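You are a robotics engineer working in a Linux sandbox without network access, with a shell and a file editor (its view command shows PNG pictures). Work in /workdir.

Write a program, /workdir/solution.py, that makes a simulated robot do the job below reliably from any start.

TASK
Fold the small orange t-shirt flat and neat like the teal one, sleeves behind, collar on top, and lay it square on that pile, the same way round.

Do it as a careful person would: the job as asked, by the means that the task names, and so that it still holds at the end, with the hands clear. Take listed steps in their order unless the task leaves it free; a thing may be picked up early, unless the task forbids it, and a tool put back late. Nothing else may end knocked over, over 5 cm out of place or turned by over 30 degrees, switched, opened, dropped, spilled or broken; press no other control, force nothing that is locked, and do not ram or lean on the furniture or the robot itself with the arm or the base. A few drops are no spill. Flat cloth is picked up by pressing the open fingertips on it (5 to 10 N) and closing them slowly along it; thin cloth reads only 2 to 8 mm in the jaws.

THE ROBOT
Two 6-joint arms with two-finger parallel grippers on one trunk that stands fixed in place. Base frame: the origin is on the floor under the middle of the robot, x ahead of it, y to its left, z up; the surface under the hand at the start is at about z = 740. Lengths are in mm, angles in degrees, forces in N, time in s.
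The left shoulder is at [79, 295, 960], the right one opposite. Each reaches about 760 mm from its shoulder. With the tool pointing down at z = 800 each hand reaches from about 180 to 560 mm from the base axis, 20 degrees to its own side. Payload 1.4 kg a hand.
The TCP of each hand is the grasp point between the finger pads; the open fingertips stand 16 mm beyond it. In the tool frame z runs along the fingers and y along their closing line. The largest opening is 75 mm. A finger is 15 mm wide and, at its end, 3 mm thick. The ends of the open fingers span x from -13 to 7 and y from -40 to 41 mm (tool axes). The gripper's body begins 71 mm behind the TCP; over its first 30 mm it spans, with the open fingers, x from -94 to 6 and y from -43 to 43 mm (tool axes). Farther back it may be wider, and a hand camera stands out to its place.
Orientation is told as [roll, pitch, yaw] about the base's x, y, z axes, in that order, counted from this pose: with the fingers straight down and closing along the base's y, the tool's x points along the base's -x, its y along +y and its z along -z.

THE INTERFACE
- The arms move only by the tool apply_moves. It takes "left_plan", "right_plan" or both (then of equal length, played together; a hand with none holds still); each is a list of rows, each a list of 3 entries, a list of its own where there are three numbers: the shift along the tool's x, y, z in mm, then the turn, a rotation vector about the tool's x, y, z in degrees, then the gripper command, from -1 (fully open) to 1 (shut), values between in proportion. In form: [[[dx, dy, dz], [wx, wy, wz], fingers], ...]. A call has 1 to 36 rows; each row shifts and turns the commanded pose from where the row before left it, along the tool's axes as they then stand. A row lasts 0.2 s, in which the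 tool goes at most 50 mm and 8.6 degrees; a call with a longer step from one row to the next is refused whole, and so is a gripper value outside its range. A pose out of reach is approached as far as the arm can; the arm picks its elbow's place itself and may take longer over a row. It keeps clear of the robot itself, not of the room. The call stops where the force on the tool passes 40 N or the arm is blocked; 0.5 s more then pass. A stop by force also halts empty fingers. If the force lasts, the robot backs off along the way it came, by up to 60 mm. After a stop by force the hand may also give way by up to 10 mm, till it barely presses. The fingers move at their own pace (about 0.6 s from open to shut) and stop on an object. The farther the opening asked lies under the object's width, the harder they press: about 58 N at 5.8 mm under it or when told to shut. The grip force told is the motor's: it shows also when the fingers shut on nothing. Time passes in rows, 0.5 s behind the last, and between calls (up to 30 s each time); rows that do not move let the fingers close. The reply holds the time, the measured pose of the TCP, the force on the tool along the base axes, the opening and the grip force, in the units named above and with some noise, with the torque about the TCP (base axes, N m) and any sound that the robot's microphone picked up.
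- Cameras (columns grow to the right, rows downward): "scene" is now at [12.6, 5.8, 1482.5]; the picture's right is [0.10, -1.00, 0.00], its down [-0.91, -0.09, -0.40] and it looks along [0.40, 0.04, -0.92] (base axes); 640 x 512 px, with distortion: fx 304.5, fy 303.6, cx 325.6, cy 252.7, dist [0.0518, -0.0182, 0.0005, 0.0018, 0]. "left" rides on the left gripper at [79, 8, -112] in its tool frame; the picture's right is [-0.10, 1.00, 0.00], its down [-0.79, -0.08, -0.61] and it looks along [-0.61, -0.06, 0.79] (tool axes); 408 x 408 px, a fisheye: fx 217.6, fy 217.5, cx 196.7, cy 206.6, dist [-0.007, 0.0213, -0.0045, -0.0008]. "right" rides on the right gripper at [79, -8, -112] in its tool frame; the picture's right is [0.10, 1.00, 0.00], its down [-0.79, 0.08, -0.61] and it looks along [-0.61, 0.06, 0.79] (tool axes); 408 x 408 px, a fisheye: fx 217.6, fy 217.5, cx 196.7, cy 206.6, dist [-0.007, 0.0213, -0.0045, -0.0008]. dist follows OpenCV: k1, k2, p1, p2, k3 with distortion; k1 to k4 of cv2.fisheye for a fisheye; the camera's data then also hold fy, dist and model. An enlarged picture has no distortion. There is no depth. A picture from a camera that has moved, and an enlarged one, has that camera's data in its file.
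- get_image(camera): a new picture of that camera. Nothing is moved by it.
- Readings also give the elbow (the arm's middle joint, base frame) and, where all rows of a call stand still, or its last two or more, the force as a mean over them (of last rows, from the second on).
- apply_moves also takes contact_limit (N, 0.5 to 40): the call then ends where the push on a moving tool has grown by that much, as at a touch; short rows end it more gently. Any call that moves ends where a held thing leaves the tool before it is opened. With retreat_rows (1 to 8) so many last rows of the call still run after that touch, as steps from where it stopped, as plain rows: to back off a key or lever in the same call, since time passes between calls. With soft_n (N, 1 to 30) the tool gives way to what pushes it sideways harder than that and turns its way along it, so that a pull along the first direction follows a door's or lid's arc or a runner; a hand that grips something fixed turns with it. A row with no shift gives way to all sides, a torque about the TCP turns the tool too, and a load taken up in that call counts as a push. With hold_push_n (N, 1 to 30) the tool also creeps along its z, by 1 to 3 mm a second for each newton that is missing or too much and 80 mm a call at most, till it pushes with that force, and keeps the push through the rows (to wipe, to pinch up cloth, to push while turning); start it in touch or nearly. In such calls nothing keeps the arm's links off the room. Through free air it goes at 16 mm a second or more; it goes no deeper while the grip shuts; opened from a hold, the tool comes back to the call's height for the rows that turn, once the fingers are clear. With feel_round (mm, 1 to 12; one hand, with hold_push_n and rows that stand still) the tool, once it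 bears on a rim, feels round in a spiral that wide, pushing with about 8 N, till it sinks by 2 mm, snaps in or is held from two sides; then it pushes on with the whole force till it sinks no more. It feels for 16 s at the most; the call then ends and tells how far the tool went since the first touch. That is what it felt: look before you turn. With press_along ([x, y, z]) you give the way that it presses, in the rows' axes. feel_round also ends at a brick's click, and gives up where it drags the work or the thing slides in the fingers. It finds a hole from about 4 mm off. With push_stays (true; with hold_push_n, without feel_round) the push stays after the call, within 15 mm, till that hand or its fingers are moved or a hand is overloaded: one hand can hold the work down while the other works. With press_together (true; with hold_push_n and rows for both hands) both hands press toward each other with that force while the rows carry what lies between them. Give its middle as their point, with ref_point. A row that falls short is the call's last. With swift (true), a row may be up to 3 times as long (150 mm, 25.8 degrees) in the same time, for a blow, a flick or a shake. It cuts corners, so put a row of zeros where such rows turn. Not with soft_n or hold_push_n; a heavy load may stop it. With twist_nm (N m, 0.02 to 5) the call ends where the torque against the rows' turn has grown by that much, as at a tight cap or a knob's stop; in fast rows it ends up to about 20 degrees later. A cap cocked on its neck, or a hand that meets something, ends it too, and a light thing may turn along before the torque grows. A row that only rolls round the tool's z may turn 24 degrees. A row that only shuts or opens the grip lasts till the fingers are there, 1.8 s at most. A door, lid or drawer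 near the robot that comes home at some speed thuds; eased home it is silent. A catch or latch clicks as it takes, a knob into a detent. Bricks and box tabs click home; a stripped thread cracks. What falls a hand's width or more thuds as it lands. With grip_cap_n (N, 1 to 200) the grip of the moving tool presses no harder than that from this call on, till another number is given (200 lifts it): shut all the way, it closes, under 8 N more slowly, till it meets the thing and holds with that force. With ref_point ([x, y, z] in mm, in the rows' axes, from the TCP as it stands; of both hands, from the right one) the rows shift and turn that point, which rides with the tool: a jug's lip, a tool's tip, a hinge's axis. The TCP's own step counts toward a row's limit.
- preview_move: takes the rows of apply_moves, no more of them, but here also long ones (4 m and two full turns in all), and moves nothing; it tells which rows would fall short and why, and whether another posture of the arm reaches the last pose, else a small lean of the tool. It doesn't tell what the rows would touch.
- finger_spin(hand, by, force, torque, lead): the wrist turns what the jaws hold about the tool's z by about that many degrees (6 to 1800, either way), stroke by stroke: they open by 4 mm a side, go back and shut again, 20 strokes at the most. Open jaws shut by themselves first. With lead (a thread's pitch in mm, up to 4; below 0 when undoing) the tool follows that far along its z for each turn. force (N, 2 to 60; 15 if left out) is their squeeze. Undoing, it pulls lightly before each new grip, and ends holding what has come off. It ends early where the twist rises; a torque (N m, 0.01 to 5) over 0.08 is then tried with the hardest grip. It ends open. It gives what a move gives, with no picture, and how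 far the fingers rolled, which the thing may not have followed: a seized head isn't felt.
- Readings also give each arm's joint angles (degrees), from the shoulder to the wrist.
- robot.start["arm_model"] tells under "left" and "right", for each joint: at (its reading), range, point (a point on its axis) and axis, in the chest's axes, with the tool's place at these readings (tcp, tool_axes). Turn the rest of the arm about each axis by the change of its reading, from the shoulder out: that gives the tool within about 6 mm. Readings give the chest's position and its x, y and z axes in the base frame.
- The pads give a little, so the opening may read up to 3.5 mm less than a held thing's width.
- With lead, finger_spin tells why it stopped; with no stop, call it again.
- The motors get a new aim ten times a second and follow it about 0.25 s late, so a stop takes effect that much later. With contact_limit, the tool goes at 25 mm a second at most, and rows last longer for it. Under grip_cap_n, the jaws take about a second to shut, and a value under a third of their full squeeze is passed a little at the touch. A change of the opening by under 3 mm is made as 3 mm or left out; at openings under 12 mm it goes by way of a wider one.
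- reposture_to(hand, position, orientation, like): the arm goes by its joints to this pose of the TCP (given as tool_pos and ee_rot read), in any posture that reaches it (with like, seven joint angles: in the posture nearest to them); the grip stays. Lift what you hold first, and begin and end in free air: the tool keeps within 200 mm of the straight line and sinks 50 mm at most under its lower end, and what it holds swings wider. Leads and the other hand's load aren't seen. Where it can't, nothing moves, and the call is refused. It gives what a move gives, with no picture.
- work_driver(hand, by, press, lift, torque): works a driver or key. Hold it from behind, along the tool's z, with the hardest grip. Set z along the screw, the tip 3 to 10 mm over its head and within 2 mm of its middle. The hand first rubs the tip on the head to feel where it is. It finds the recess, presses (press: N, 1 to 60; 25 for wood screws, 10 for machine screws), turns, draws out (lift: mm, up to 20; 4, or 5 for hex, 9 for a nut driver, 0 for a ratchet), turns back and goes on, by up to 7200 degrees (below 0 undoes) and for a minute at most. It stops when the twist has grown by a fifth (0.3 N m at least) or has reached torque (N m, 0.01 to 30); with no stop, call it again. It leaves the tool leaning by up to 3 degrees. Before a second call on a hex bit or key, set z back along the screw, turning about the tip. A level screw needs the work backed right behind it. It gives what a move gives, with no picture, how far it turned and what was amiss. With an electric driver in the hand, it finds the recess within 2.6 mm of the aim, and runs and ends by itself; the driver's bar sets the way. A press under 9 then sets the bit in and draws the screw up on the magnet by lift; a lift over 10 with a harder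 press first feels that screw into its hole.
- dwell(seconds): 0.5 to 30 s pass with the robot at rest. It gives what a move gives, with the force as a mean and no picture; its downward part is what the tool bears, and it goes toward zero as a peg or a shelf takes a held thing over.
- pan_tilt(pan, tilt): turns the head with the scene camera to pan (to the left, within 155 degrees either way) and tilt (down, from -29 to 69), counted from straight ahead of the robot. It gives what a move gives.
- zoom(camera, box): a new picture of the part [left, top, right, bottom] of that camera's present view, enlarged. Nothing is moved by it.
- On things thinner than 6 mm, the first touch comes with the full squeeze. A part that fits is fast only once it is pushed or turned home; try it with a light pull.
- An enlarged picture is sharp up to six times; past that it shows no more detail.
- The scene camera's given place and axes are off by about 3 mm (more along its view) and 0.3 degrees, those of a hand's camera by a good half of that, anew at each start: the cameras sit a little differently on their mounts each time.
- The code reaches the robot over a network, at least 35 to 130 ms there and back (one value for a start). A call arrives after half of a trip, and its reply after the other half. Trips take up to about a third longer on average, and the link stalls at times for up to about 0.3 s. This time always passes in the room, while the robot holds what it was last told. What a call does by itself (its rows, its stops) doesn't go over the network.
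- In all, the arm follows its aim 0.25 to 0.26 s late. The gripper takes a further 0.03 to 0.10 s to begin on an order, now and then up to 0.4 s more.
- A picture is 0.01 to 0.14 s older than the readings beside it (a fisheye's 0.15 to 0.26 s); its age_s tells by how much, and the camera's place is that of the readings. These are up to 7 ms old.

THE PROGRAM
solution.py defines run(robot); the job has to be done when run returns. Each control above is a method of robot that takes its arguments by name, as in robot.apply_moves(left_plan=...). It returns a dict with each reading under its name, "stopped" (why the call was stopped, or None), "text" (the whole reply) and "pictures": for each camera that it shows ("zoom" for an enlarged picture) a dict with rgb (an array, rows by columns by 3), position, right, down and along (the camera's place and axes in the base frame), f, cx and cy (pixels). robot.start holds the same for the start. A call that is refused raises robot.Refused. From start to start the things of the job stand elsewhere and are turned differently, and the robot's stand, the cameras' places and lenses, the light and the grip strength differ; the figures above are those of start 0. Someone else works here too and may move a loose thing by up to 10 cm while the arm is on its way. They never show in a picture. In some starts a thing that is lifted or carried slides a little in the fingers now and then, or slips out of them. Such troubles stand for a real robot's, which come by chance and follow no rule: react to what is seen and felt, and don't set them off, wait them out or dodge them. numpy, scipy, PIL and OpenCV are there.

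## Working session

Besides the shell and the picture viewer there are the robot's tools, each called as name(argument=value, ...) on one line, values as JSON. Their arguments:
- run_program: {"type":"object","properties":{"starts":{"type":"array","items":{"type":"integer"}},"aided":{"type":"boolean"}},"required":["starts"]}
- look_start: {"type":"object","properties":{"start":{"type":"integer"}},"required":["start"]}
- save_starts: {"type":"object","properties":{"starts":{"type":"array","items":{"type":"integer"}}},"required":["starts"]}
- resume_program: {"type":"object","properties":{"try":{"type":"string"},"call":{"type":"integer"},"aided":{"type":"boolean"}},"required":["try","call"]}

Start 0 reads:
t: 0.0
left_tool_pos: [377.0, 211.7, 952.5]
left_ee_rot: [0.5, -0.1, 0.0]
left_wrist_force: [-0.3, 0.2, -0.4]
left_torque: [0.01, -0.02, 0.04]
left_grip_width: 75.0
left_gripper_force: 0.1
left_joint angles: [13.9, 22.1, 0.0, 84.3, 73.6, 90.5, 13.9]
left_elbow: [176.0, 271.1, 1205.1]
right_tool_pos: [268.0, -52.7, 993.0]
right_ee_rot: [0.2, -0.3, 0.1]
right_wrist_force: [-0.2, -0.2, 0.7]
right_torque: [0.0, 0.0, 0.03]
right_grip_width: 75.0
right_gripper_force: 0.1
right_joint angles: [44.5, 17.8, 0.0, 81.0, 80.9, 90.1, 44.4]
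right_elbow: [132.1, -228.8, 1211.0]
chest position: [-0.1, -0.1, 960.0]
chest axes: [[1.0, -0.0004, 0.0], [0.0004, 1.0, 0.0], [0.0, 0.0, 1.0]]
head pan, tilt: [5.6, 66.4]
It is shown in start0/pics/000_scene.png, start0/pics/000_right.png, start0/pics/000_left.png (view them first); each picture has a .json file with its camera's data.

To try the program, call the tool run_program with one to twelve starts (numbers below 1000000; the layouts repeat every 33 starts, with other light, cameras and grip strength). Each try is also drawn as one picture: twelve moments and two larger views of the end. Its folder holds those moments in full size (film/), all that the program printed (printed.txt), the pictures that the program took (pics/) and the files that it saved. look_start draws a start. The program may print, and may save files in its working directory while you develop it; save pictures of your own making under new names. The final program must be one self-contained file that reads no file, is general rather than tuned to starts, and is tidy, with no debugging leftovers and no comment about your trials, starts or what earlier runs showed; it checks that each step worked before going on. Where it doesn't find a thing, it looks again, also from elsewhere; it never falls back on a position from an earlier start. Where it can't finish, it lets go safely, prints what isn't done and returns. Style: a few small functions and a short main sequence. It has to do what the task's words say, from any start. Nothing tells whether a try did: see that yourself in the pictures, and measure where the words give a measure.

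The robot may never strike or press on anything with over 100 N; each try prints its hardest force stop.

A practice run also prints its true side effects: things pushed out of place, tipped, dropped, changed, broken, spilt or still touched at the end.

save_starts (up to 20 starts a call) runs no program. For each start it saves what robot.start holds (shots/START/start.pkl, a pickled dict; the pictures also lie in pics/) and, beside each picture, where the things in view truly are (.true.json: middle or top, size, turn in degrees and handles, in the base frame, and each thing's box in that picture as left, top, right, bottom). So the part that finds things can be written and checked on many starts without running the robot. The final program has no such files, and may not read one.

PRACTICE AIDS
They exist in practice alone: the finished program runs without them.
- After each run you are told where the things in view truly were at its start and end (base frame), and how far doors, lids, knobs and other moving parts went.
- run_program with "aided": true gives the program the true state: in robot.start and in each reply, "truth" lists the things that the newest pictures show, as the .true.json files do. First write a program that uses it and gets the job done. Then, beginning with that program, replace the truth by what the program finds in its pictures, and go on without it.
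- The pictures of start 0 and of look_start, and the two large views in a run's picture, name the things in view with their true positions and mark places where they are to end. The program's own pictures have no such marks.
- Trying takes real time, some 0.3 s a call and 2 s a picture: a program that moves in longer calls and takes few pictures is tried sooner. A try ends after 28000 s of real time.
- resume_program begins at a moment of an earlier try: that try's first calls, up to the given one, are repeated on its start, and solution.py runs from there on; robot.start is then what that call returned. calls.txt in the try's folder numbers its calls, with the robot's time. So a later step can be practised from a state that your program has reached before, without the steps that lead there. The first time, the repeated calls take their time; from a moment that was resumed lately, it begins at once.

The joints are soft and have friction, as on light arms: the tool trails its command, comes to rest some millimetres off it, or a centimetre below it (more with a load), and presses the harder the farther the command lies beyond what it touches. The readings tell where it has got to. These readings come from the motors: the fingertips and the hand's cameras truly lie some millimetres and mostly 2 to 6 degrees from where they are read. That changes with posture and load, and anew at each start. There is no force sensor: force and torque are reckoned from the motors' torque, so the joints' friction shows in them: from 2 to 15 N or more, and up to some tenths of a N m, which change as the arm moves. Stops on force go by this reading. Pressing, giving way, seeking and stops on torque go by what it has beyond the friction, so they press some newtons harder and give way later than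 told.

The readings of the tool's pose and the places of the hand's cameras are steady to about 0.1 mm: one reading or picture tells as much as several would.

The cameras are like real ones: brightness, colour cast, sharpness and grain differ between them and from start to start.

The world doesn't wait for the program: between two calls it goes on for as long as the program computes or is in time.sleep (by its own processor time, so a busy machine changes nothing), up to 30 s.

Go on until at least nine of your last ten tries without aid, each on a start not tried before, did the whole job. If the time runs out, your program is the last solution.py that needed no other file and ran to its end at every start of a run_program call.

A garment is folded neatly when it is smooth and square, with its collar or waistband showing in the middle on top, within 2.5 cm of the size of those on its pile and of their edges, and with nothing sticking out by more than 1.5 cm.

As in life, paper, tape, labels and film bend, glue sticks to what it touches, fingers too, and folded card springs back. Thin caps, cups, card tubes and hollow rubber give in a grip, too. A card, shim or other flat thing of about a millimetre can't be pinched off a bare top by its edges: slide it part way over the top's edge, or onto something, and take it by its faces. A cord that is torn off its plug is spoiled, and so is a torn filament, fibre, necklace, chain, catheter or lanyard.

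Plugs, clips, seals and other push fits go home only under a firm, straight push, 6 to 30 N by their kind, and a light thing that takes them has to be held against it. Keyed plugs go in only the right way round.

```bash
cd /workdir; ls -laR . | head -50; cat start0/pics/*.json; nproc; free -g; python3 -c "import cv2, scipy, numpy; print(cv2.__version__, scipy.__version__, numpy.__version__)"
```

```text
.:
total 16
drwxr-xr-x  4 agent agent 4096 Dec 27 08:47 .
drwxr-xr-x 22 root  root  4096 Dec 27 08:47 ..
drwxr-xr-x  2 agent agent 4096 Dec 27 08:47 pics
drwxr-xr-x  3 agent agent 4096 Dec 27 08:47 start0

./pics:
total 8
drwxr-xr-x 2 agent agent 4096 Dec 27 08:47 .
drwxr-xr-x 4 agent agent 4096 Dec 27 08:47 ..

./start0:
total 12
drwxr-xr-x 3 agent agent 4096 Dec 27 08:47 .
drwxr-xr-x 4 agent agent 4096 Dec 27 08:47 ..
drwxr-xr-x 2 agent agent 4096 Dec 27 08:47 pics

./start0/pics:
total 808
drwxr-xr-x 2 agent agent   4096 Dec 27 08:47 .
drwxr-xr-x 3 agent agent   4096 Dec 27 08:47 ..
-rw-r--r-- 1 agent agent    274 Jan  1  1970 000_left.json
-rw-r--r-- 1 agent agent 208225 Jan  1  1970 000_left.png
-rw-r--r-- 1 agent agent    272 Jan  1  1970 000_right.json
-rw-r--r-- 1 agent agent 194248 Jan  1  1970 000_right.png
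-rw-r--r-- 1 agent agent    270 Jan  1  1970 000_scene.json
-rw-r--r-- 1 agent agent 398611 Jan  1  1970 000_scene.png
{"position": [297.8, 219.1, 1064.3], "right": [0.0979, 0.9952, 0.0087], "down": [0.7852, -0.0826, 0.6136], "along": [0.6114, -0.0533, -0.7896], "f": 217.6, "cx": 196.7, "cy": 206.6, "fy": 217.5, "dist": [-0.007, 0.0213, -0.0045, -0.0008], "model": "fisheye", "age_s": 0.175}{"position": [187.9, -60.9, 1104.4], "right": [-0.0996, 0.995, 0.0031], "down": [0.7833, 0.0765, 0.6168], "along": [0.6136, 0.0639, -0.7871], "f": 217.6, "cx": 196.7, "cy": 206.6, "fy": 217.5, "dist": [-0.007, 0.0213, -0.0045, -0.0008], "model": "fisheye", "age_s": 0.204}{"position": [12.6, 5.8, 1482.5], "right": [0.098, -0.9952, 0.0], "down": [-0.9122, -0.0899, -0.3998], "along": [0.3979, 0.0392, -0.9166], "f": 304.5, "cx": 325.6, "cy": 252.7, "fy": 303.6, "dist": [0.0518, -0.0182, 0.0005, 0.0018, 0], "model": "radial", "age_s": 0.022}2
               total        used        free      shared  buff/cache   available
Mem:               3           0           3           0           0           3
Swap:              0           0           0
4.12.0 1.16.1 2.3.5
```

View /workdir/start0/pics/000_scene.png

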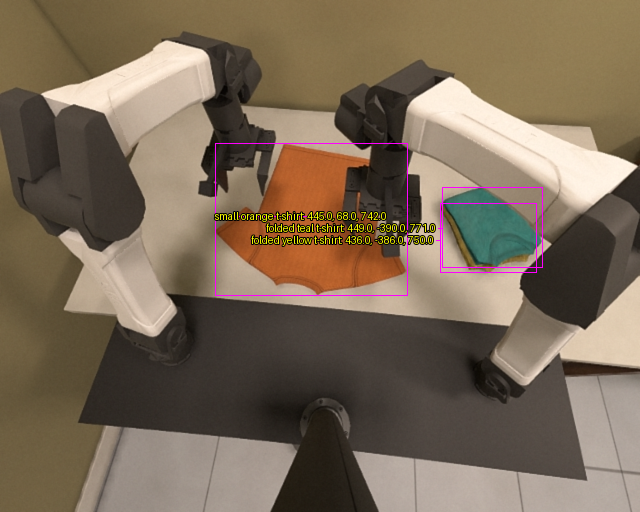

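View /workdir/start0/pics/000_right.png

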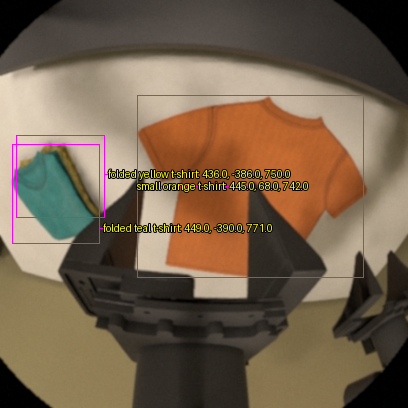

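View /workdir/start0/pics/000_left.png

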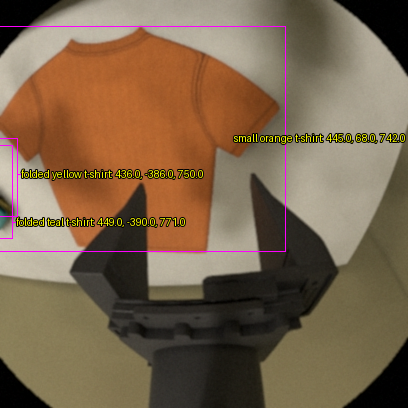

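save_starts(starts=[0,1,2,3,4,5,6,7,8,9,10,11,12,13,14,15,16,17,18,19])

```text
shots/0: start.pkl, pics/000_scene.true.json, pics/000_right.true.json, pics/000_left.true.json
shots/1: start.pkl, pics/000_scene.true.json, pics/000_right.true.json, pics/000_left.true.json
shots/2: start.pkl, pics/000_scene.true.json, pics/000_right.true.json, pics/000_left.true.json
shots/3: start.pkl, pics/000_scene.true.json, pics/000_right.true.json, pics/000_left.true.json
shots/4: start.pkl, pics/000_scene.true.json, pics/000_right.true.json, pics/000_left.true.json
shots/5: start.pkl, pics/000_scene.true.json, pics/000_right.true.json, pics/000_left.true.json
shots/6: start.pkl, pics/000_scene.true.json, pics/000_right.true.json, pics/000_left.true.json
shots/7: start.pkl, pics/000_scene.true.json, pics/000_right.true.json, pics/000_left.true.json
shots/8: start.pkl, pics/000_scene.true.json, pics/000_right.true.json, pics/000_left.true.json
shots/9: start.pkl, pics/000_scene.true.json, pics/000_right.true.json, pics/000_left.true.json
shots/10: start.pkl, pics/000_scene.true.json, pics/000_right.true.json, pics/000_left.true.json
shots/11: start.pkl, pics/000_scene.true.json, pics/000_right.true.json, pics/000_left.true.json
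shots/12: start.pkl, pics/000_scene.true.json, pics/000_right.true.json, pics/000_left.true.json
shots/13: start.pkl, pics/000_scene.true.json, pics/000_right.true.json, pics/000_left.true.json
shots/14: start.pkl, pics/000_scene.true.json, pics/000_right.true.json, pics/000_left.true.json
shots/15: start.pkl, pics/000_scene.true.json, pics/000_right.true.json, pics/000_left.true.json
shots/16: start.pkl, pics/000_scene.true.json, pics/000_right.true.json, pics/000_left.true.json
shots/17: start.pkl, pics/000_scene.true.json, pics/000_right.true.json, pics/000_left.true.json
shots/18: start.pkl, pics/000_scene.true.json, pics/000_right.true.json, pics/000_left.true.json
shots/19: start.pkl, pics/000_scene.true.json, pics/000_right.true.json, pics/000_left.true.json
```

look_start(start=1)

```text
t: 0.0
left_tool_pos: [357.4, 169.9, 953.0]
left_ee_rot: [0.3, -0.4, -0.1]
left_wrist_force: [0.5, 0.4, -0.6]
left_torque: [0.0, -0.03, 0.02]
left_grip_width: 75.0
left_gripper_force: 0.0
left_joint angles: [21.1, 20.4, 0.0, 86.4, 72.8, 90.4, 21.0]
left_elbow: [165.1, 259.9, 1207.0]
right_tool_pos: [309.3, -127.2, 973.8]
right_ee_rot: [-0.1, -0.3, 0.2]
right_wrist_force: [-0.1, 0.7, -1.0]
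right_torque: [-0.02, -0.02, -0.01]
right_grip_width: 75.0
right_gripper_force: 0.0
right_joint angles: [30.7, 14.8, 0.0, 89.2, 75.8, 90.3, 30.5]
right_elbow: [134.9, -254.9, 1215.1]
chest position: [0.1, -0.0, 960.2]
chest axes: [[1.0, -0.0004, 0.0], [0.0004, 1.0, 0.0], [0.0, 0.0, 1.0]]
head pan, tilt: [-1.4, 66.7]
pictures: runs/002_start1/pics/000_scene.png, runs/002_start1/pics/000_right.png, runs/002_start1/pics/000_left.png
```

save_starts(starts=[20,21,22,23,24,25,26,27,28,29,30,31,32])

```text
shots/20: start.pkl, pics/000_scene.true.json, pics/000_right.true.json, pics/000_left.true.json
shots/21: start.pkl, pics/000_scene.true.json, pics/000_right.true.json, pics/000_left.true.json
shots/22: start.pkl, pics/000_scene.true.json, pics/000_right.true.json, pics/000_left.true.json
shots/23: start.pkl, pics/000_scene.true.json, pics/000_right.true.json, pics/000_left.true.json
shots/24: start.pkl, pics/000_scene.true.json, pics/000_right.true.json, pics/000_left.true.json
shots/25: start.pkl, pics/000_scene.true.json, pics/000_right.true.json, pics/000_left.true.json
shots/26: start.pkl, pics/000_scene.true.json, pics/000_right.true.json, pics/000_left.true.json
shots/27: start.pkl, pics/000_scene.true.json, pics/000_right.true.json, pics/000_left.true.json
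shots/28: start.pkl, pics/000_scene.true.json, pics/000_right.true.json, pics/000_left.true.json
shots/29: start.pkl, pics/000_scene.true.json, pics/000_right.true.json, pics/000_left.true.json
shots/30: start.pkl, pics/000_scene.true.json, pics/000_right.true.json, pics/000_left.true.json
shots/31: start.pkl, pics/000_scene.true.json, pics/000_right.true.json, pics/000_left.true.json
shots/32: start.pkl, pics/000_scene.true.json, pics/000_right.true.json, pics/000_left.true.json
```

```bash
cd /workdir; cat shots/0/pics/000_scene.true.json; echo; python3 -c "
import pickle,pprint
d=pickle.load(open('shots/0/start.pkl','rb'))
for k,v in d.items():
    if k=='pictures':
        for c,p in v.items(): print(c,{a:(b if a!='rgb' else b.shape) for a,b in p.items()})
    else: print(k,':',v)
"
```

```text
{"time_s": 0.0, "things": [{"name": "small orange t-shirt", "centre": [445.0, 68.0, 742.0], "corners": [[652.0, -129.0, 742.0], [697.0, 201.0, 742.0], [366.0, 333.0, 743.0], [297.0, -167.0, 743.0]], "top_z": 748.0, "own_corners": [[697.0, 201.0, 742.0], [652.0, -129.0, 742.0], [297.0, -167.0, 743.0], [366.0, 333.0, 743.0]], "lies_open": 1.0, "neck": [244.0, 95.0, 742.0], "box": [215, 143, 407, 295]}, {"name": "folded teal t-shirt", "centre": [449.0, -390.0, 771.0], "size": [189.0, 229.0, 21.0], "yaw": 114.0, "tilt": 0, "foot_top_z": [761.0, 782.0], "box": [442, 187, 542, 267]}, {"name": "folded yellow t-shirt", "centre": [436.0, -386.0, 750.0], "size": [189.0, 229.0, 21.0], "yaw": 112.0, "tilt": 0, "foot_top_z": [738.0, 762.0], "box": [440, 203, 536, 272]}]}
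stopped : None
text : t: 0.0
left_tool_pos: [377.0, 211.7, 952.5]
left_ee_rot: [0.5, -0.1, 0.0]
left_wrist_force: [-0.3, 0.2, -0.4]
left_torque: [0.01, -0.02, 0.04]
left_grip_width: 75.0
left_gripper_force: 0.1
left_joint angles: [13.9, 22.1, 0.0, 84.3, 73.6, 90.5, 13.9]
left_elbow: [176.0, 271.1, 1205.1]
right_tool_pos: [268.0, -52.7, 993.0]
right_ee_rot: [0.2, -0.3, 0.1]
right_wrist_force: [-0.2, -0.2, 0.7]
right_torque: [0.0, 0.0, 0.03]
right_grip_width: 75.0
right_gripper_force: 0.1
right_joint angles: [44.5, 17.8, 0.0, 81.0, 80.9, 90.1, 44.4]
right_elbow: [132.1, -228.8, 1211.0]
chest position: [-0.1, -0.1, 960.0]
chest axes: [[1.0, -0.0004, 0.0], [0.0004, 1.0, 0.0], [0.0, 0.0, 1.0]]
head pan, tilt: [5.6, 66.4]
t : 0.0
left_tool_pos : [377.0, 211.7, 952.5]
left_ee_rot : [0.5, -0.1, 0.0]
left_wrist_force : [-0.3, 0.2, -0.4]
left_torque : [0.01, -0.02, 0.04]
left_grip_width : 75.0
left_gripper_force : 0.1
left_joint angles : [13.9, 22.1, 0.0, 84.3, 73.6, 90.5, 13.9]
left_elbow : [176.0, 271.1, 1205.1]
right_tool_pos : [268.0, -52.7, 993.0]
right_ee_rot : [0.2, -0.3, 0.1]
right_wrist_force : [-0.2, -0.2, 0.7]
right_torque : [0.0, 0.0, 0.03]
right_grip_width : 75.0
right_gripper_force : 0.1
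right_joint angles : [44.5, 17.8, 0.0, 81.0, 80.9, 90.1, 44.4]
right_elbow : [132.1, -228.8, 1211.0]
chest position : [-0.1, -0.1, 960.0]
chest axes : [[1.0, -0.0004, 0.0], [0.0004, 1.0, 0.0], [0.0, 0.0, 1.0]]
head pan, tilt : [5.6, 66.4]
scene {'position': array([  12.6,    5.8, 1482.5]), 'right': array([ 0.098 , -0.9952,  0.    ]), 'down': array([-0.9122, -0.0899, -0.3998]), 'along': array([ 0.3979,  0.0392, -0.9166]), 'f': 304.5, 'cx': 325.6, 'cy': 252.7, 'fy': 303.6, 'dist': array([ 0.0518, -0.0182,  0.0005,  0.0018,  0.    ]), 'model': 'radial', 'age_s': 0.022, 'rgb': (512, 640, 3)}
right {'position': array([ 187.9,  -60.9, 1104.4]), 'right': array([-0.0996,  0.995 ,  0.0031]), 'down': array([0.7833, 0.0765, 0.6168]), 'along': array([ 0.6136,  0.0639, -0.7871]), 'f': 217.6, 'cx': 196.7, 'cy': 206.6, 'fy': 217.5, 'dist': array([-0.007 ,  0.0213, -0.0045, -0.0008]), 'model': 'fisheye', 'age_s': 0.204, 'rgb': (408, 408, 3)}
left {'position': array([ 297.8,  219.1, 1064.3]), 'right': array([0.0979, 0.9952, 0.0087]), 'down': array([ 0.7852, -0.0826,  0.6136]), 'along': array([ 0.6114, -0.0533, -0.7896]), 'f': 217.6, 'cx': 196.7, 'cy': 206.6, 'fy': 217.5, 'dist': array([-0.007 ,  0.0213, -0.0045, -0.0008]), 'model': 'fisheye', 'age_s': 0.175, 'rgb': (408, 408, 3)}
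arm_model : {'left': {'at': [13.93, 22.12, 0.0, 84.28, 73.59, 90.47, 13.94], 'range': [[-148.0, 173.0], [-88.0, 118.0], [0.0, 0.0], [2.0, 175.0], [-88.0, 88.0], [2.0, 178.0], [-118.0, 118.0]], 'point': [[60.0, 300.0, -40.9], [79.4, 295.2, 0.0], [79.4, 295.2, 0.0], [175.9, 271.2, 244.6], [420.5, 210.5, 233.0], [458.8, 201.0, 159.0], [420.6, 210.8, 123.7]], 'axis': [[0.0, 0.0, -1.0], [0.2408, 0.9706, 0.0], [0.0, 0.0, 0.0], [0.2408, 0.9706, 0.0], [0.2408, 0.9706, 0.0], [0.9706, -0.2408, 0.0003], [-0.0022, -0.0079, 1.0]], 'slides': [False, False, False, False, False, False, False], 'tcp': [376.9, 211.9, -7.4], 'tool_axes': [[-1.0, -0.0001, -0.0022], [-0.0001, 1.0, 0.0079], [0.0022, 0.0079, -1.0]]}, 'right': {'at': [44.51, 17.78, 0.0, 80.96, 80.93, 90.08, 44.36], 'range': [[-148.0, 173.0], [-88.0, 118.0], [0.0, 0.0], [2.0, 175.0], [-88.0, 88.0], [2.0, 178.0], [-118.0, 118.0]], 'point': [[60.0, -300.0, -40.9], [74.2, -286.0, 0.0], [74.2, -286.0, 0.0], [131.7, -229.4, 251.4], [310.9, -53.3, 273.4], [339.4, -25.3, 199.7], [311.4, -52.9, 164.1]], 'axis': [[0.0, 0.0, 1.0], [-0.701, 0.7132, 0.0], [0.0, 0.0, 0.0], [-0.701, 0.7132, 0.0], [-0.701, 0.7132, 0.0], [-0.7131, -0.701, -0.0057], [0.0051, 0.003, -1.0]], 'slides': [False, False, False, False, False, False, False], 'tcp': [268.1, -52.6, 32.9], 'tool_axes': [[-1.0, -0.0026, -0.0051], [-0.0026, 1.0, 0.003], [0.0051, 0.003, -1.0]]}}
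```

```bash
cd /workdir; mkdir -p dev; cat > dev/ov.py <<'E'
import pickle,json,numpy as np,cv2
ims=[]
for s in range(33):
    d=pickle.load(open(f'shots/{s}/start.pkl','rb'))
    t=json.load(open(f'shots/{s}/pics/000_scene.true.json'))
    print(s,d['head pan, tilt'])
    for th in t['things']:
        print('   ',{k:v for k,v in th.items() if k not in('box','corners')})
    im=d['pictures']['scene']['rgb'][:,:,::-1].copy()
    cv2.putText(im,str(s),(5,25),0,1,(0,0,255),2)
    ims.append(im[40:400])
for k in range(3):
    sub=ims[k*12:(k+1)*12]
    while len(sub)<12: sub.append(np.zeros_like(ims[0]))
    cv2.imwrite(f'dev/ov{k}.png',np.vstack([np.hstack(sub[i*3:i*3+3]) for i in range(4)]))
E
python3 dev/ov.py
```

```text
0 [5.6, 66.4]
    {'name': 'small orange t-shirt', 'centre': [445.0, 68.0, 742.0], 'top_z': 748.0, 'own_corners': [[697.0, 201.0, 742.0], [652.0, -129.0, 742.0], [297.0, -167.0, 743.0], [366.0, 333.0, 743.0]], 'lies_open': 1.0, 'neck': [244.0, 95.0, 742.0]}
    {'name': 'folded teal t-shirt', 'centre': [449.0, -390.0, 771.0], 'size': [189.0, 229.0, 21.0], 'yaw': 114.0, 'tilt': 0, 'foot_top_z': [761.0, 782.0]}
    {'name': 'folded yellow t-shirt', 'centre': [436.0, -386.0, 750.0], 'size': [189.0, 229.0, 21.0], 'yaw': 112.0, 'tilt': 0, 'foot_top_z': [738.0, 762.0]}
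1 [-1.4, 66.7]
    {'name': 'small orange t-shirt', 'centre': [435.0, 23.0, 742.0], 'top_z': 748.0, 'own_corners': [[648.0, 213.0, 742.0], [683.0, -118.0, 742.0], [347.0, -240.0, 743.0], [294.0, 262.0, 743.0]], 'lies_open': 1.0, 'neck': [233.0, 2.0, 742.0]}
    {'name': 'folded teal t-shirt', 'centre': [364.0, -412.0, 771.0], 'size': [189.0, 229.0, 21.0], 'yaw': 97.0, 'tilt': 0, 'foot_top_z': [761.0, 782.0]}
    {'name': 'folded yellow t-shirt', 'centre': [351.0, -410.0, 750.0], 'size': [189.0, 229.0, 21.0], 'yaw': 94.0, 'tilt': 0, 'foot_top_z': [738.0, 762.0]}
2 [17.7, 67.8]
    {'name': 'small orange t-shirt', 'centre': [428.0, 81.0, 742.0], 'top_z': 749.0, 'own_corners': [[642.0, 269.0, 742.0], [675.0, -62.0, 742.0], [338.0, -181.0, 743.0], [289.0, 321.0, 743.0]], 'lies_open': 1.0, 'neck': [226.0, 62.0, 742.0]}
    {'name': 'folded teal t-shirt', 'centre': [430.0, -476.0, 771.0], 'size': [189.0, 229.0, 21.0], 'yaw': 121.0, 'tilt': 0, 'foot_top_z': [761.0, 782.0]}
    {'name': 'folded yellow t-shirt', 'centre': [418.0, -471.0, 750.0], 'size': [189.0, 229.0, 21.0], 'yaw': 119.0, 'tilt': 0, 'foot_top_z': [738.0, 762.0]}
3 [-5.1, 60.7]
    {'name': 'small orange t-shirt', 'centre': [489.0, 5.0, 742.0], 'top_z': 748.0, 'own_corners': [[718.0, 174.0, 742.0], [723.0, -159.0, 742.0], [377.0, -249.0, 743.0], [371.0, 255.0, 743.0]], 'lies_open': 1.0, 'neck': [286.0, 2.0, 742.0]}
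    {'name': 'folded teal t-shirt', 'centre': [383.0, -424.0, 771.0], 'size': [189.0, 229.0, 21.0], 'yaw': 115.0, 'tilt': 0, 'foot_top_z': [761.0, 782.0]}
    {'name': 'folded yellow t-shirt', 'centre': [370.0, -419.0, 750.0], 'size': [189.0, 229.0, 21.0], 'yaw': 113.0, 'tilt': 0, 'foot_top_z': [738.0, 762.0]}
4 [8.2, 62.9]
    {'name': 'small orange t-shirt', 'centre': [452.0, 44.0, 742.0], 'top_z': 748.0, 'own_corners': [[659.0, 240.0, 742.0], [704.0, -90.0, 742.0], [372.0, -221.0, 743.0], [304.0, 279.0, 743.0]], 'lies_open': 1.0, 'neck': [251.0, 17.0, 742.0]}
    {'name': 'folded teal t-shirt', 'centre': [392.0, -375.0, 771.0], 'size': [189.0, 229.0, 21.0], 'yaw': 91.0, 'tilt': 0, 'foot_top_z': [761.0, 782.0]}
    {'name': 'folded yellow t-shirt', 'centre': [381.0, -367.0, 750.0], 'size': [189.0, 229.0, 21.0], 'yaw': 89.0, 'tilt': 0, 'foot_top_z': [738.0, 762.0]}
5 [-8.0, 62.5]
    {'name': 'small orange t-shirt', 'centre': [420.0, -47.0, 742.0], 'top_z': 749.0, 'own_corners': [[676.0, 78.0, 742.0], [620.0, -250.0, 742.0], [265.0, -277.0, 743.0], [349.0, 221.0, 743.0]], 'lies_open': 1.0, 'neck': [220.0, -13.0, 742.0]}
    {'name': 'folded teal t-shirt', 'centre': [420.0, -565.0, 771.0], 'size': [189.0, 229.0, 21.0], 'yaw': 110.0, 'tilt': 0, 'foot_top_z': [761.0, 782.0]}
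    {'name': 'folded yellow t-shirt', 'centre': [407.0, -564.0, 750.0], 'size': [189.0, 229.0, 21.0], 'yaw': 107.0, 'tilt': 0, 'foot_top_z': [738.0, 762.0]}
6 [21.9, 64.4]
    {'name': 'small orange t-shirt', 'centre': [498.0, 158.0, 742.0], 'top_z': 748.0, 'own_corners': [[737.0, 314.0, 742.0], [722.0, -18.0, 742.0], [372.0, -89.0, 743.0], [394.0, 415.0, 743.0]], 'lies_open': 1.0, 'neck': [295.0, 167.0, 742.0]}
    {'name': 'folded teal t-shirt', 'centre': [442.0, -287.0, 771.0], 'size': [189.0, 229.0, 21.0], 'yaw': 61.0, 'tilt': 0, 'foot_top_z': [761.0, 782.0]}
    {'name': 'folded yellow t-shirt', 'centre': [438.0, -280.0, 750.0], 'size': [189.0, 229.0, 21.0], 'yaw': 58.0, 'tilt': 0, 'foot_top_z': [738.0, 762.0]}
7 [2.8, 64.8]
    {'name': 'small orange t-shirt', 'centre': [429.0, -1.0, 742.0], 'top_z': 748.0, 'own_corners': [[668.0, 155.0, 742.0], [652.0, -178.0, 742.0], [302.0, -247.0, 743.0], [326.0, 257.0, 743.0]], 'lies_open': 1.0, 'neck': [226.0, 9.0, 742.0]}
    {'name': 'folded teal t-shirt', 'centre': [415.0, -405.0, 771.0], 'size': [189.0, 229.0, 21.0], 'yaw': 100.0, 'tilt': 0, 'foot_top_z': [761.0, 782.0]}
    {'name': 'folded yellow t-shirt', 'centre': [402.0, -406.0, 750.0], 'size': [189.0, 229.0, 21.0], 'yaw': 98.0, 'tilt': 0, 'foot_top_z': [738.0, 762.0]}
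8 [5.4, 63.9]
    {'name': 'small orange t-shirt', 'centre': [501.0, 36.0, 742.0], 'top_z': 748.0, 'own_corners': [[752.0, 170.0, 742.0], [709.0, -160.0, 742.0], [354.0, -200.0, 743.0], [420.0, 301.0, 743.0]], 'lies_open': 1.0, 'neck': [300.0, 62.0, 742.0]}
    {'name': 'folded teal t-shirt', 'centre': [410.0, -393.0, 771.0], 'size': [189.0, 229.0, 21.0], 'yaw': 109.0, 'tilt': 0, 'foot_top_z': [761.0, 782.0]}
    {'name': 'folded yellow t-shirt', 'centre': [397.0, -392.0, 750.0], 'size': [189.0, 229.0, 21.0], 'yaw': 106.0, 'tilt': 0, 'foot_top_z': [738.0, 762.0]}
9 [17.1, 61.0]
    {'name': 'small orange t-shirt', 'centre': [456.0, 116.0, 742.0], 'top_z': 748.0, 'own_corners': [[723.0, 218.0, 742.0], [637.0, -104.0, 742.0], [280.0, -98.0, 743.0], [410.0, 390.0, 743.0]], 'lies_open': 1.0, 'neck': [260.0, 169.0, 742.0]}
    {'name': 'folded teal t-shirt', 'centre': [367.0, -294.0, 771.0], 'size': [189.0, 229.0, 21.0], 'yaw': 84.0, 'tilt': 0, 'foot_top_z': [761.0, 782.0]}
    {'name': 'folded yellow t-shirt', 'centre': [357.0, -279.0, 750.0], 'size': [189.0, 229.0, 21.0], 'yaw': 81.0, 'tilt': 0, 'foot_top_z': [738.0, 762.0]}
10 [-1.7, 64.8]
    {'name': 'small orange t-shirt', 'centre': [464.0, -58.0, 742.0], 'top_z': 748.0, 'own_corners': [[702.0, 99.0, 742.0], [689.0, -233.0, 742.0], [339.0, -306.0, 743.0], [359.0, 199.0, 743.0]], 'lies_open': 1.0, 'neck': [261.0, -50.0, 742.0]}
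    {'name': 'folded teal t-shirt', 'centre': [470.0, -477.0, 771.0], 'size': [189.0, 229.0, 21.0], 'yaw': 103.0, 'tilt': 0, 'foot_top_z': [761.0, 782.0]}
    {'name': 'folded yellow t-shirt', 'centre': [456.0, -478.0, 750.0], 'size': [189.0, 229.0, 21.0], 'yaw': 100.0, 'tilt': 0, 'foot_top_z': [738.0, 762.0]}
11 [-9.6, 68.3]
    {'name': 'small orange t-shirt', 'centre': [427.0, -14.0, 742.0], 'top_z': 748.0, 'own_corners': [[623.0, 193.0, 742.0], [686.0, -134.0, 742.0], [362.0, -284.0, 743.0], [267.0, 212.0, 743.0]], 'lies_open': 1.0, 'neck': [228.0, -53.0, 742.0]}
    {'name': 'folded teal t-shirt', 'centre': [333.0, -455.0, 771.0], 'size': [189.0, 229.0, 21.0], 'yaw': 109.0, 'tilt': 0, 'foot_top_z': [761.0, 782.0]}
    {'name': 'folded yellow t-shirt', 'centre': [320.0, -454.0, 750.0], 'size': [189.0, 229.0, 21.0], 'yaw': 107.0, 'tilt': 0, 'foot_top_z': [738.0, 762.0]}
12 [-11.1, 64.4]
    {'name': 'small orange t-shirt', 'centre': [500.0, -60.0, 742.0], 'top_z': 748.0, 'own_corners': [[721.0, 121.0, 742.0], [741.0, -212.0, 742.0], [401.0, -318.0, 743.0], [370.0, 185.0, 743.0]], 'lies_open': 1.0, 'neck': [297.0, -72.0, 742.0]}
    {'name': 'folded teal t-shirt', 'centre': [430.0, -481.0, 771.0], 'size': [189.0, 229.0, 21.0], 'yaw': 119.0, 'tilt': 0, 'foot_top_z': [761.0, 782.0]}
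    {'name': 'folded yellow t-shirt', 'centre': [418.0, -475.0, 750.0], 'size': [189.0, 229.0, 21.0], 'yaw': 116.0, 'tilt': 0, 'foot_top_z': [738.0, 762.0]}
13 [-0.2, 66.9]
    {'name': 'small orange t-shirt', 'centre': [447.0, 23.0, 742.0], 'top_z': 748.0, 'own_corners': [[723.0, 98.0, 742.0], [606.0, -214.0, 742.0], [251.0, -173.0, 743.0], [428.0, 300.0, 743.0]], 'lies_open': 1.0, 'neck': [257.0, 94.0, 742.0]}
    {'name': 'folded teal t-shirt', 'centre': [311.0, -457.0, 771.0], 'size': [189.0, 229.0, 21.0], 'yaw': 95.0, 'tilt': 0, 'foot_top_z': [761.0, 782.0]}
    {'name': 'folded yellow t-shirt', 'centre': [297.0, -453.0, 750.0], 'size': [189.0, 229.0, 21.0], 'yaw': 92.0, 'tilt': 0, 'foot_top_z': [738.0, 762.0]}
14 [3.4, 64.6]
    {'name': 'small orange t-shirt', 'centre': [447.0, -19.0, 742.0], 'top_z': 748.0, 'own_corners': [[712.0, 86.0, 742.0], [631.0, -237.0, 742.0], [274.0, -235.0, 743.0], [398.0, 254.0, 743.0]], 'lies_open': 1.0, 'neck': [250.0, 31.0, 742.0]}
    {'name': 'folded teal t-shirt', 'centre': [444.0, -491.0, 771.0], 'size': [189.0, 229.0, 21.0], 'yaw': 67.0, 'tilt': 0, 'foot_top_z': [761.0, 782.0]}
    {'name': 'folded yellow t-shirt', 'centre': [439.0, -484.0, 750.0], 'size': [189.0, 229.0, 21.0], 'yaw': 65.0, 'tilt': 0, 'foot_top_z': [738.0, 762.0]}
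15 [24.1, 55.6]
    {'name': 'small orange t-shirt', 'centre': [520.0, 131.0, 742.0], 'top_z': 749.0, 'own_corners': [[713.0, 341.0, 742.0], [781.0, 15.0, 742.0], [459.0, -140.0, 743.0], [356.0, 355.0, 743.0]], 'lies_open': 1.0, 'neck': [321.0, 90.0, 742.0]}
    {'name': 'folded teal t-shirt', 'centre': [552.0, -340.0, 771.0], 'size': [189.0, 229.0, 21.0], 'yaw': 101.0, 'tilt': 0, 'foot_top_z': [761.0, 782.0]}
    {'name': 'folded yellow t-shirt', 'centre': [539.0, -341.0, 750.0], 'size': [189.0, 229.0, 21.0], 'yaw': 99.0, 'tilt': 0, 'foot_top_z': [738.0, 762.0]}
16 [17.2, 66.2]
    {'name': 'small orange t-shirt', 'centre': [443.0, 90.0, 742.0], 'top_z': 748.0, 'own_corners': [[679.0, 249.0, 742.0], [669.0, -83.0, 742.0], [321.0, -159.0, 743.0], [336.0, 346.0, 743.0]], 'lies_open': 1.0, 'neck': [240.0, 96.0, 742.0]}
    {'name': 'folded teal t-shirt', 'centre': [436.0, -288.0, 771.0], 'size': [189.0, 229.0, 21.0], 'yaw': 101.0, 'tilt': 0, 'foot_top_z': [761.0, 782.0]}
    {'name': 'folded yellow t-shirt', 'centre': [422.0, -289.0, 750.0], 'size': [189.0, 229.0, 21.0], 'yaw': 98.0, 'tilt': 0, 'foot_top_z': [738.0, 762.0]}
17 [-4.0, 66.9]
    {'name': 'small orange t-shirt', 'centre': [404.0, -49.0, 742.0], 'top_z': 748.0, 'own_corners': [[613.0, 145.0, 742.0], [654.0, -186.0, 742.0], [321.0, -313.0, 743.0], [259.0, 187.0, 743.0]], 'lies_open': 1.0, 'neck': [203.0, -74.0, 742.0]}
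    {'name': 'folded teal t-shirt', 'centre': [371.0, -511.0, 771.0], 'size': [189.0, 229.0, 21.0], 'yaw': 79.0, 'tilt': 0, 'foot_top_z': [761.0, 782.0]}
    {'name': 'folded yellow t-shirt', 'centre': [363.0, -497.0, 750.0], 'size': [189.0, 229.0, 21.0], 'yaw': 76.0, 'tilt': 0, 'foot_top_z': [738.0, 762.0]}
18 [23.6, 65.6]
    {'name': 'small orange t-shirt', 'centre': [445.0, 132.0, 742.0], 'top_z': 748.0, 'own_corners': [[654.0, 326.0, 742.0], [695.0, -5.0, 742.0], [362.0, -133.0, 743.0], [300.0, 368.0, 743.0]], 'lies_open': 1.0, 'neck': [244.0, 107.0, 742.0]}
    {'name': 'folded teal t-shirt', 'centre': [355.0, -295.0, 771.0], 'size': [189.0, 229.0, 21.0], 'yaw': 78.0, 'tilt': 0, 'foot_top_z': [761.0, 782.0]}
    {'name': 'folded yellow t-shirt', 'centre': [347.0, -282.0, 750.0], 'size': [189.0, 229.0, 21.0], 'yaw': 76.0, 'tilt': 0, 'foot_top_z': [738.0, 762.0]}
19 [11.9, 66.6]
    {'name': 'small orange t-shirt', 'centre': [440.0, 53.0, 742.0], 'top_z': 748.0, 'own_corners': [[666.0, 226.0, 742.0], [677.0, -107.0, 742.0], [333.0, -203.0, 743.0], [317.0, 301.0, 743.0]], 'lies_open': 1.0, 'neck': [237.0, 46.0, 742.0]}
    {'name': 'folded teal t-shirt', 'centre': [355.0, -374.0, 771.0], 'size': [189.0, 229.0, 21.0], 'yaw': 115.0, 'tilt': 0, 'foot_top_z': [761.0, 782.0]}
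    {'name': 'folded yellow t-shirt', 'centre': [343.0, -369.0, 750.0], 'size': [189.0, 229.0, 21.0], 'yaw': 113.0, 'tilt': 0, 'foot_top_z': [738.0, 762.0]}
20 [12.5, 63.2]
    {'name': 'small orange t-shirt', 'centre': [489.0, 126.0, 742.0], 'top_z': 748.0, 'own_corners': [[758.0, 222.0, 742.0], [666.0, -98.0, 742.0], [309.0, -85.0, 743.0], [448.0, 400.0, 743.0]], 'lies_open': 1.0, 'neck': [294.0, 181.0, 742.0]}
    {'name': 'folded teal t-shirt', 'centre': [469.0, -318.0, 771.0], 'size': [189.0, 229.0, 21.0], 'yaw': 91.0, 'tilt': 0, 'foot_top_z': [761.0, 782.0]}
    {'name': 'folded yellow t-shirt', 'centre': [459.0, -310.0, 750.0], 'size': [189.0, 229.0, 21.0], 'yaw': 88.0, 'tilt': 0, 'foot_top_z': [738.0, 762.0]}
21 [22.0, 65.4]
    {'name': 'small orange t-shirt', 'centre': [403.0, 85.0, 742.0], 'top_z': 748.0, 'own_corners': [[595.0, 296.0, 742.0], [664.0, -29.0, 742.0], [344.0, -186.0, 743.0], [238.0, 307.0, 743.0]], 'lies_open': 1.0, 'neck': [205.0, 42.0, 742.0]}
    {'name': 'folded teal t-shirt', 'centre': [444.0, -333.0, 771.0], 'size': [189.0, 229.0, 21.0], 'yaw': 122.0, 'tilt': 0, 'foot_top_z': [761.0, 782.0]}
    {'name': 'folded yellow t-shirt', 'centre': [432.0, -328.0, 750.0], 'size': [189.0, 229.0, 21.0], 'yaw': 119.0, 'tilt': 0, 'foot_top_z': [738.0, 762.0]}
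22 [10.4, 68.3]
    {'name': 'small orange t-shirt', 'centre': [416.0, 75.0, 742.0], 'top_z': 750.0, 'own_corners': [[620.0, 274.0, 742.0], [670.0, -55.0, 742.0], [341.0, -192.0, 743.0], [264.0, 307.0, 743.0]], 'lies_open': 1.0, 'neck': [216.0, 44.0, 742.0]}
    {'name': 'folded teal t-shirt', 'centre': [359.0, -361.0, 771.0], 'size': [189.0, 229.0, 21.0], 'yaw': 72.0, 'tilt': 0, 'foot_top_z': [761.0, 782.0]}
    {'name': 'folded yellow t-shirt', 'centre': [353.0, -352.0, 750.0], 'size': [189.0, 229.0, 21.0], 'yaw': 70.0, 'tilt': 0, 'foot_top_z': [738.0, 762.0]}
23 [15.2, 66.7]
    {'name': 'small orange t-shirt', 'centre': [426.0, 54.0, 742.0], 'top_z': 748.0, 'own_corners': [[662.0, 215.0, 742.0], [653.0, -118.0, 742.0], [305.0, -195.0, 743.0], [317.0, 309.0, 743.0]], 'lies_open': 1.0, 'neck': [223.0, 59.0, 742.0]}
    {'name': 'folded teal t-shirt', 'centre': [359.0, -329.0, 771.0], 'size': [189.0, 229.0, 21.0], 'yaw': 92.0, 'tilt': 0, 'foot_top_z': [761.0, 782.0]}
    {'name': 'folded yellow t-shirt', 'centre': [348.0, -322.0, 750.0], 'size': [189.0, 229.0, 21.0], 'yaw': 89.0, 'tilt': 0, 'foot_top_z': [738.0, 762.0]}
24 [-1.7, 63.8]
    {'name': 'small orange t-shirt', 'centre': [487.0, -34.0, 742.0], 'top_z': 748.0, 'own_corners': [[698.0, 158.0, 742.0], [736.0, -173.0, 742.0], [401.0, -298.0, 743.0], [344.0, 204.0, 743.0]], 'lies_open': 1.0, 'neck': [285.0, -57.0, 742.0]}
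25 [0.4, 62.5]
    {'name': 'small orange t-shirt', 'centre': [511.0, -51.0, 742.0], 'top_z': 748.0, 'own_corners': [[764.0, 81.0, 742.0], [717.0, -249.0, 742.0], [362.0, -285.0, 743.0], [433.0, 215.0, 743.0]], 'lies_open': 1.0, 'neck': [310.0, -23.0, 742.0]}
    {'name': 'folded teal t-shirt', 'centre': [558.0, -482.0, 771.0], 'size': [189.0, 229.0, 21.0], 'yaw': 110.0, 'tilt': 0, 'foot_top_z': [761.0, 782.0]}
    {'name': 'folded yellow t-shirt', 'centre': [545.0, -480.0, 750.0], 'size': [189.0, 229.0, 21.0], 'yaw': 107.0, 'tilt': 0, 'foot_top_z': [738.0, 762.0]}
26 [10.7, 62.9]
    {'name': 'small orange t-shirt', 'centre': [469.0, 27.0, 742.0], 'top_z': 748.0, 'own_corners': [[693.0, 203.0, 742.0], [708.0, -129.0, 742.0], [366.0, -231.0, 743.0], [343.0, 273.0, 743.0]], 'lies_open': 1.0, 'neck': [266.0, 17.0, 742.0]}
27 [-5.0, 61.7]
    {'name': 'small orange t-shirt', 'centre': [412.0, 9.0, 742.0], 'top_z': 749.0, 'own_corners': [[601.0, 223.0, 742.0], [674.0, -102.0, 742.0], [356.0, -262.0, 743.0], [245.0, 230.0, 743.0]], 'lies_open': 1.0, 'neck': [214.0, -35.0, 742.0]}
    {'name': 'folded teal t-shirt', 'centre': [335.0, -469.0, 771.0], 'size': [189.0, 229.0, 21.0], 'yaw': 112.0, 'tilt': 0, 'foot_top_z': [761.0, 782.0]}
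    {'name': 'folded yellow t-shirt', 'centre': [323.0, -466.0, 750.0], 'size': [189.0, 229.0, 21.0], 'yaw': 110.0, 'tilt': 0, 'foot_top_z': [738.0, 762.0]}
28 [22.5, 61.6]
    {'name': 'small orange t-shirt', 'centre': [407.0, 50.0, 742.0], 'top_z': 748.0, 'own_corners': [[602.0, 258.0, 742.0], [666.0, -68.0, 742.0], [343.0, -220.0, 743.0], [245.0, 275.0, 743.0]], 'lies_open': 1.0, 'neck': [208.0, 10.0, 742.0]}
    {'name': 'folded teal t-shirt', 'centre': [328.0, -395.0, 771.0], 'size': [189.0, 229.0, 21.0], 'yaw': 77.0, 'tilt': 0, 'foot_top_z': [761.0, 782.0]}
    {'name': 'folded yellow t-shirt', 'centre': [321.0, -382.0, 750.0], 'size': [189.0, 229.0, 21.0], 'yaw': 75.0, 'tilt': 0, 'foot_top_z': [738.0, 762.0]}
29 [15.9, 63.7]
    {'name': 'small orange t-shirt', 'centre': [439.0, 145.0, 742.0], 'top_z': 748.0, 'own_corners': [[669.0, 313.0, 742.0], [672.0, -20.0, 742.0], [326.0, -108.0, 743.0], [322.0, 396.0, 743.0]], 'lies_open': 1.0, 'neck': [236.0, 144.0, 742.0]}
    {'name': 'folded teal t-shirt', 'centre': [431.0, -339.0, 771.0], 'size': [189.0, 229.0, 21.0], 'yaw': 99.0, 'tilt': 0, 'foot_top_z': [761.0, 782.0]}
    {'name': 'folded yellow t-shirt', 'centre': [417.0, -340.0, 750.0], 'size': [189.0, 229.0, 21.0], 'yaw': 97.0, 'tilt': 0, 'foot_top_z': [738.0, 762.0]}
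30 [14.9, 65.2]
    {'name': 'small orange t-shirt', 'centre': [492.0, 73.0, 742.0], 'top_z': 748.0, 'own_corners': [[723.0, 240.0, 742.0], [724.0, -93.0, 742.0], [378.0, -180.0, 743.0], [376.0, 325.0, 743.0]], 'lies_open': 1.0, 'neck': [289.0, 72.0, 742.0]}
    {'name': 'folded teal t-shirt', 'centre': [436.0, -395.0, 771.0], 'size': [189.0, 229.0, 21.0], 'yaw': 121.0, 'tilt': 0, 'foot_top_z': [761.0, 782.0]}
    {'name': 'folded yellow t-shirt', 'centre': [424.0, -391.0, 750.0], 'size': [189.0, 229.0, 21.0], 'yaw': 118.0, 'tilt': 0, 'foot_top_z': [738.0, 762.0]}
31 [30.1, 71.1]
    {'name': 'small orange t-shirt', 'centre': [421.0, 107.0, 742.0], 'top_z': 748.0, 'own_corners': [[684.0, 217.0, 742.0], [609.0, -107.0, 742.0], [252.0, -112.0, 743.0], [366.0, 379.0, 743.0]], 'lies_open': 1.0, 'neck': [224.0, 153.0, 742.0]}
    {'name': 'folded teal t-shirt', 'centre': [410.0, -361.0, 771.0], 'size': [189.0, 229.0, 21.0], 'yaw': 70.0, 'tilt': 0, 'foot_top_z': [761.0, 782.0]}
    {'name': 'folded yellow t-shirt', 'centre': [404.0, -352.0, 750.0], 'size': [189.0, 229.0, 21.0], 'yaw': 68.0, 'tilt': 0, 'foot_top_z': [738.0, 762.0]}
32 [-15.9, 68.9]
    {'name': 'small orange t-shirt', 'centre': [429.0, -59.0, 742.0], 'top_z': 748.0, 'own_corners': [[671.0, 92.0, 742.0], [649.0, -240.0, 742.0], [297.0, -303.0, 743.0], [331.0, 201.0, 743.0]], 'lies_open': 1.0, 'neck': [227.0, -45.0, 742.0]}
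    {'name': 'folded teal t-shirt', 'centre': [307.0, -510.0, 771.0], 'size': [189.0, 229.0, 21.0], 'yaw': 87.0, 'tilt': 0, 'foot_top_z': [761.0, 782.0]}
    {'name': 'folded yellow t-shirt', 'centre': [297.0, -498.0, 750.0], 'size': [189.0, 229.0, 21.0], 'yaw': 84.0, 'tilt': 0, 'foot_top_z': [738.0, 762.0]}
```

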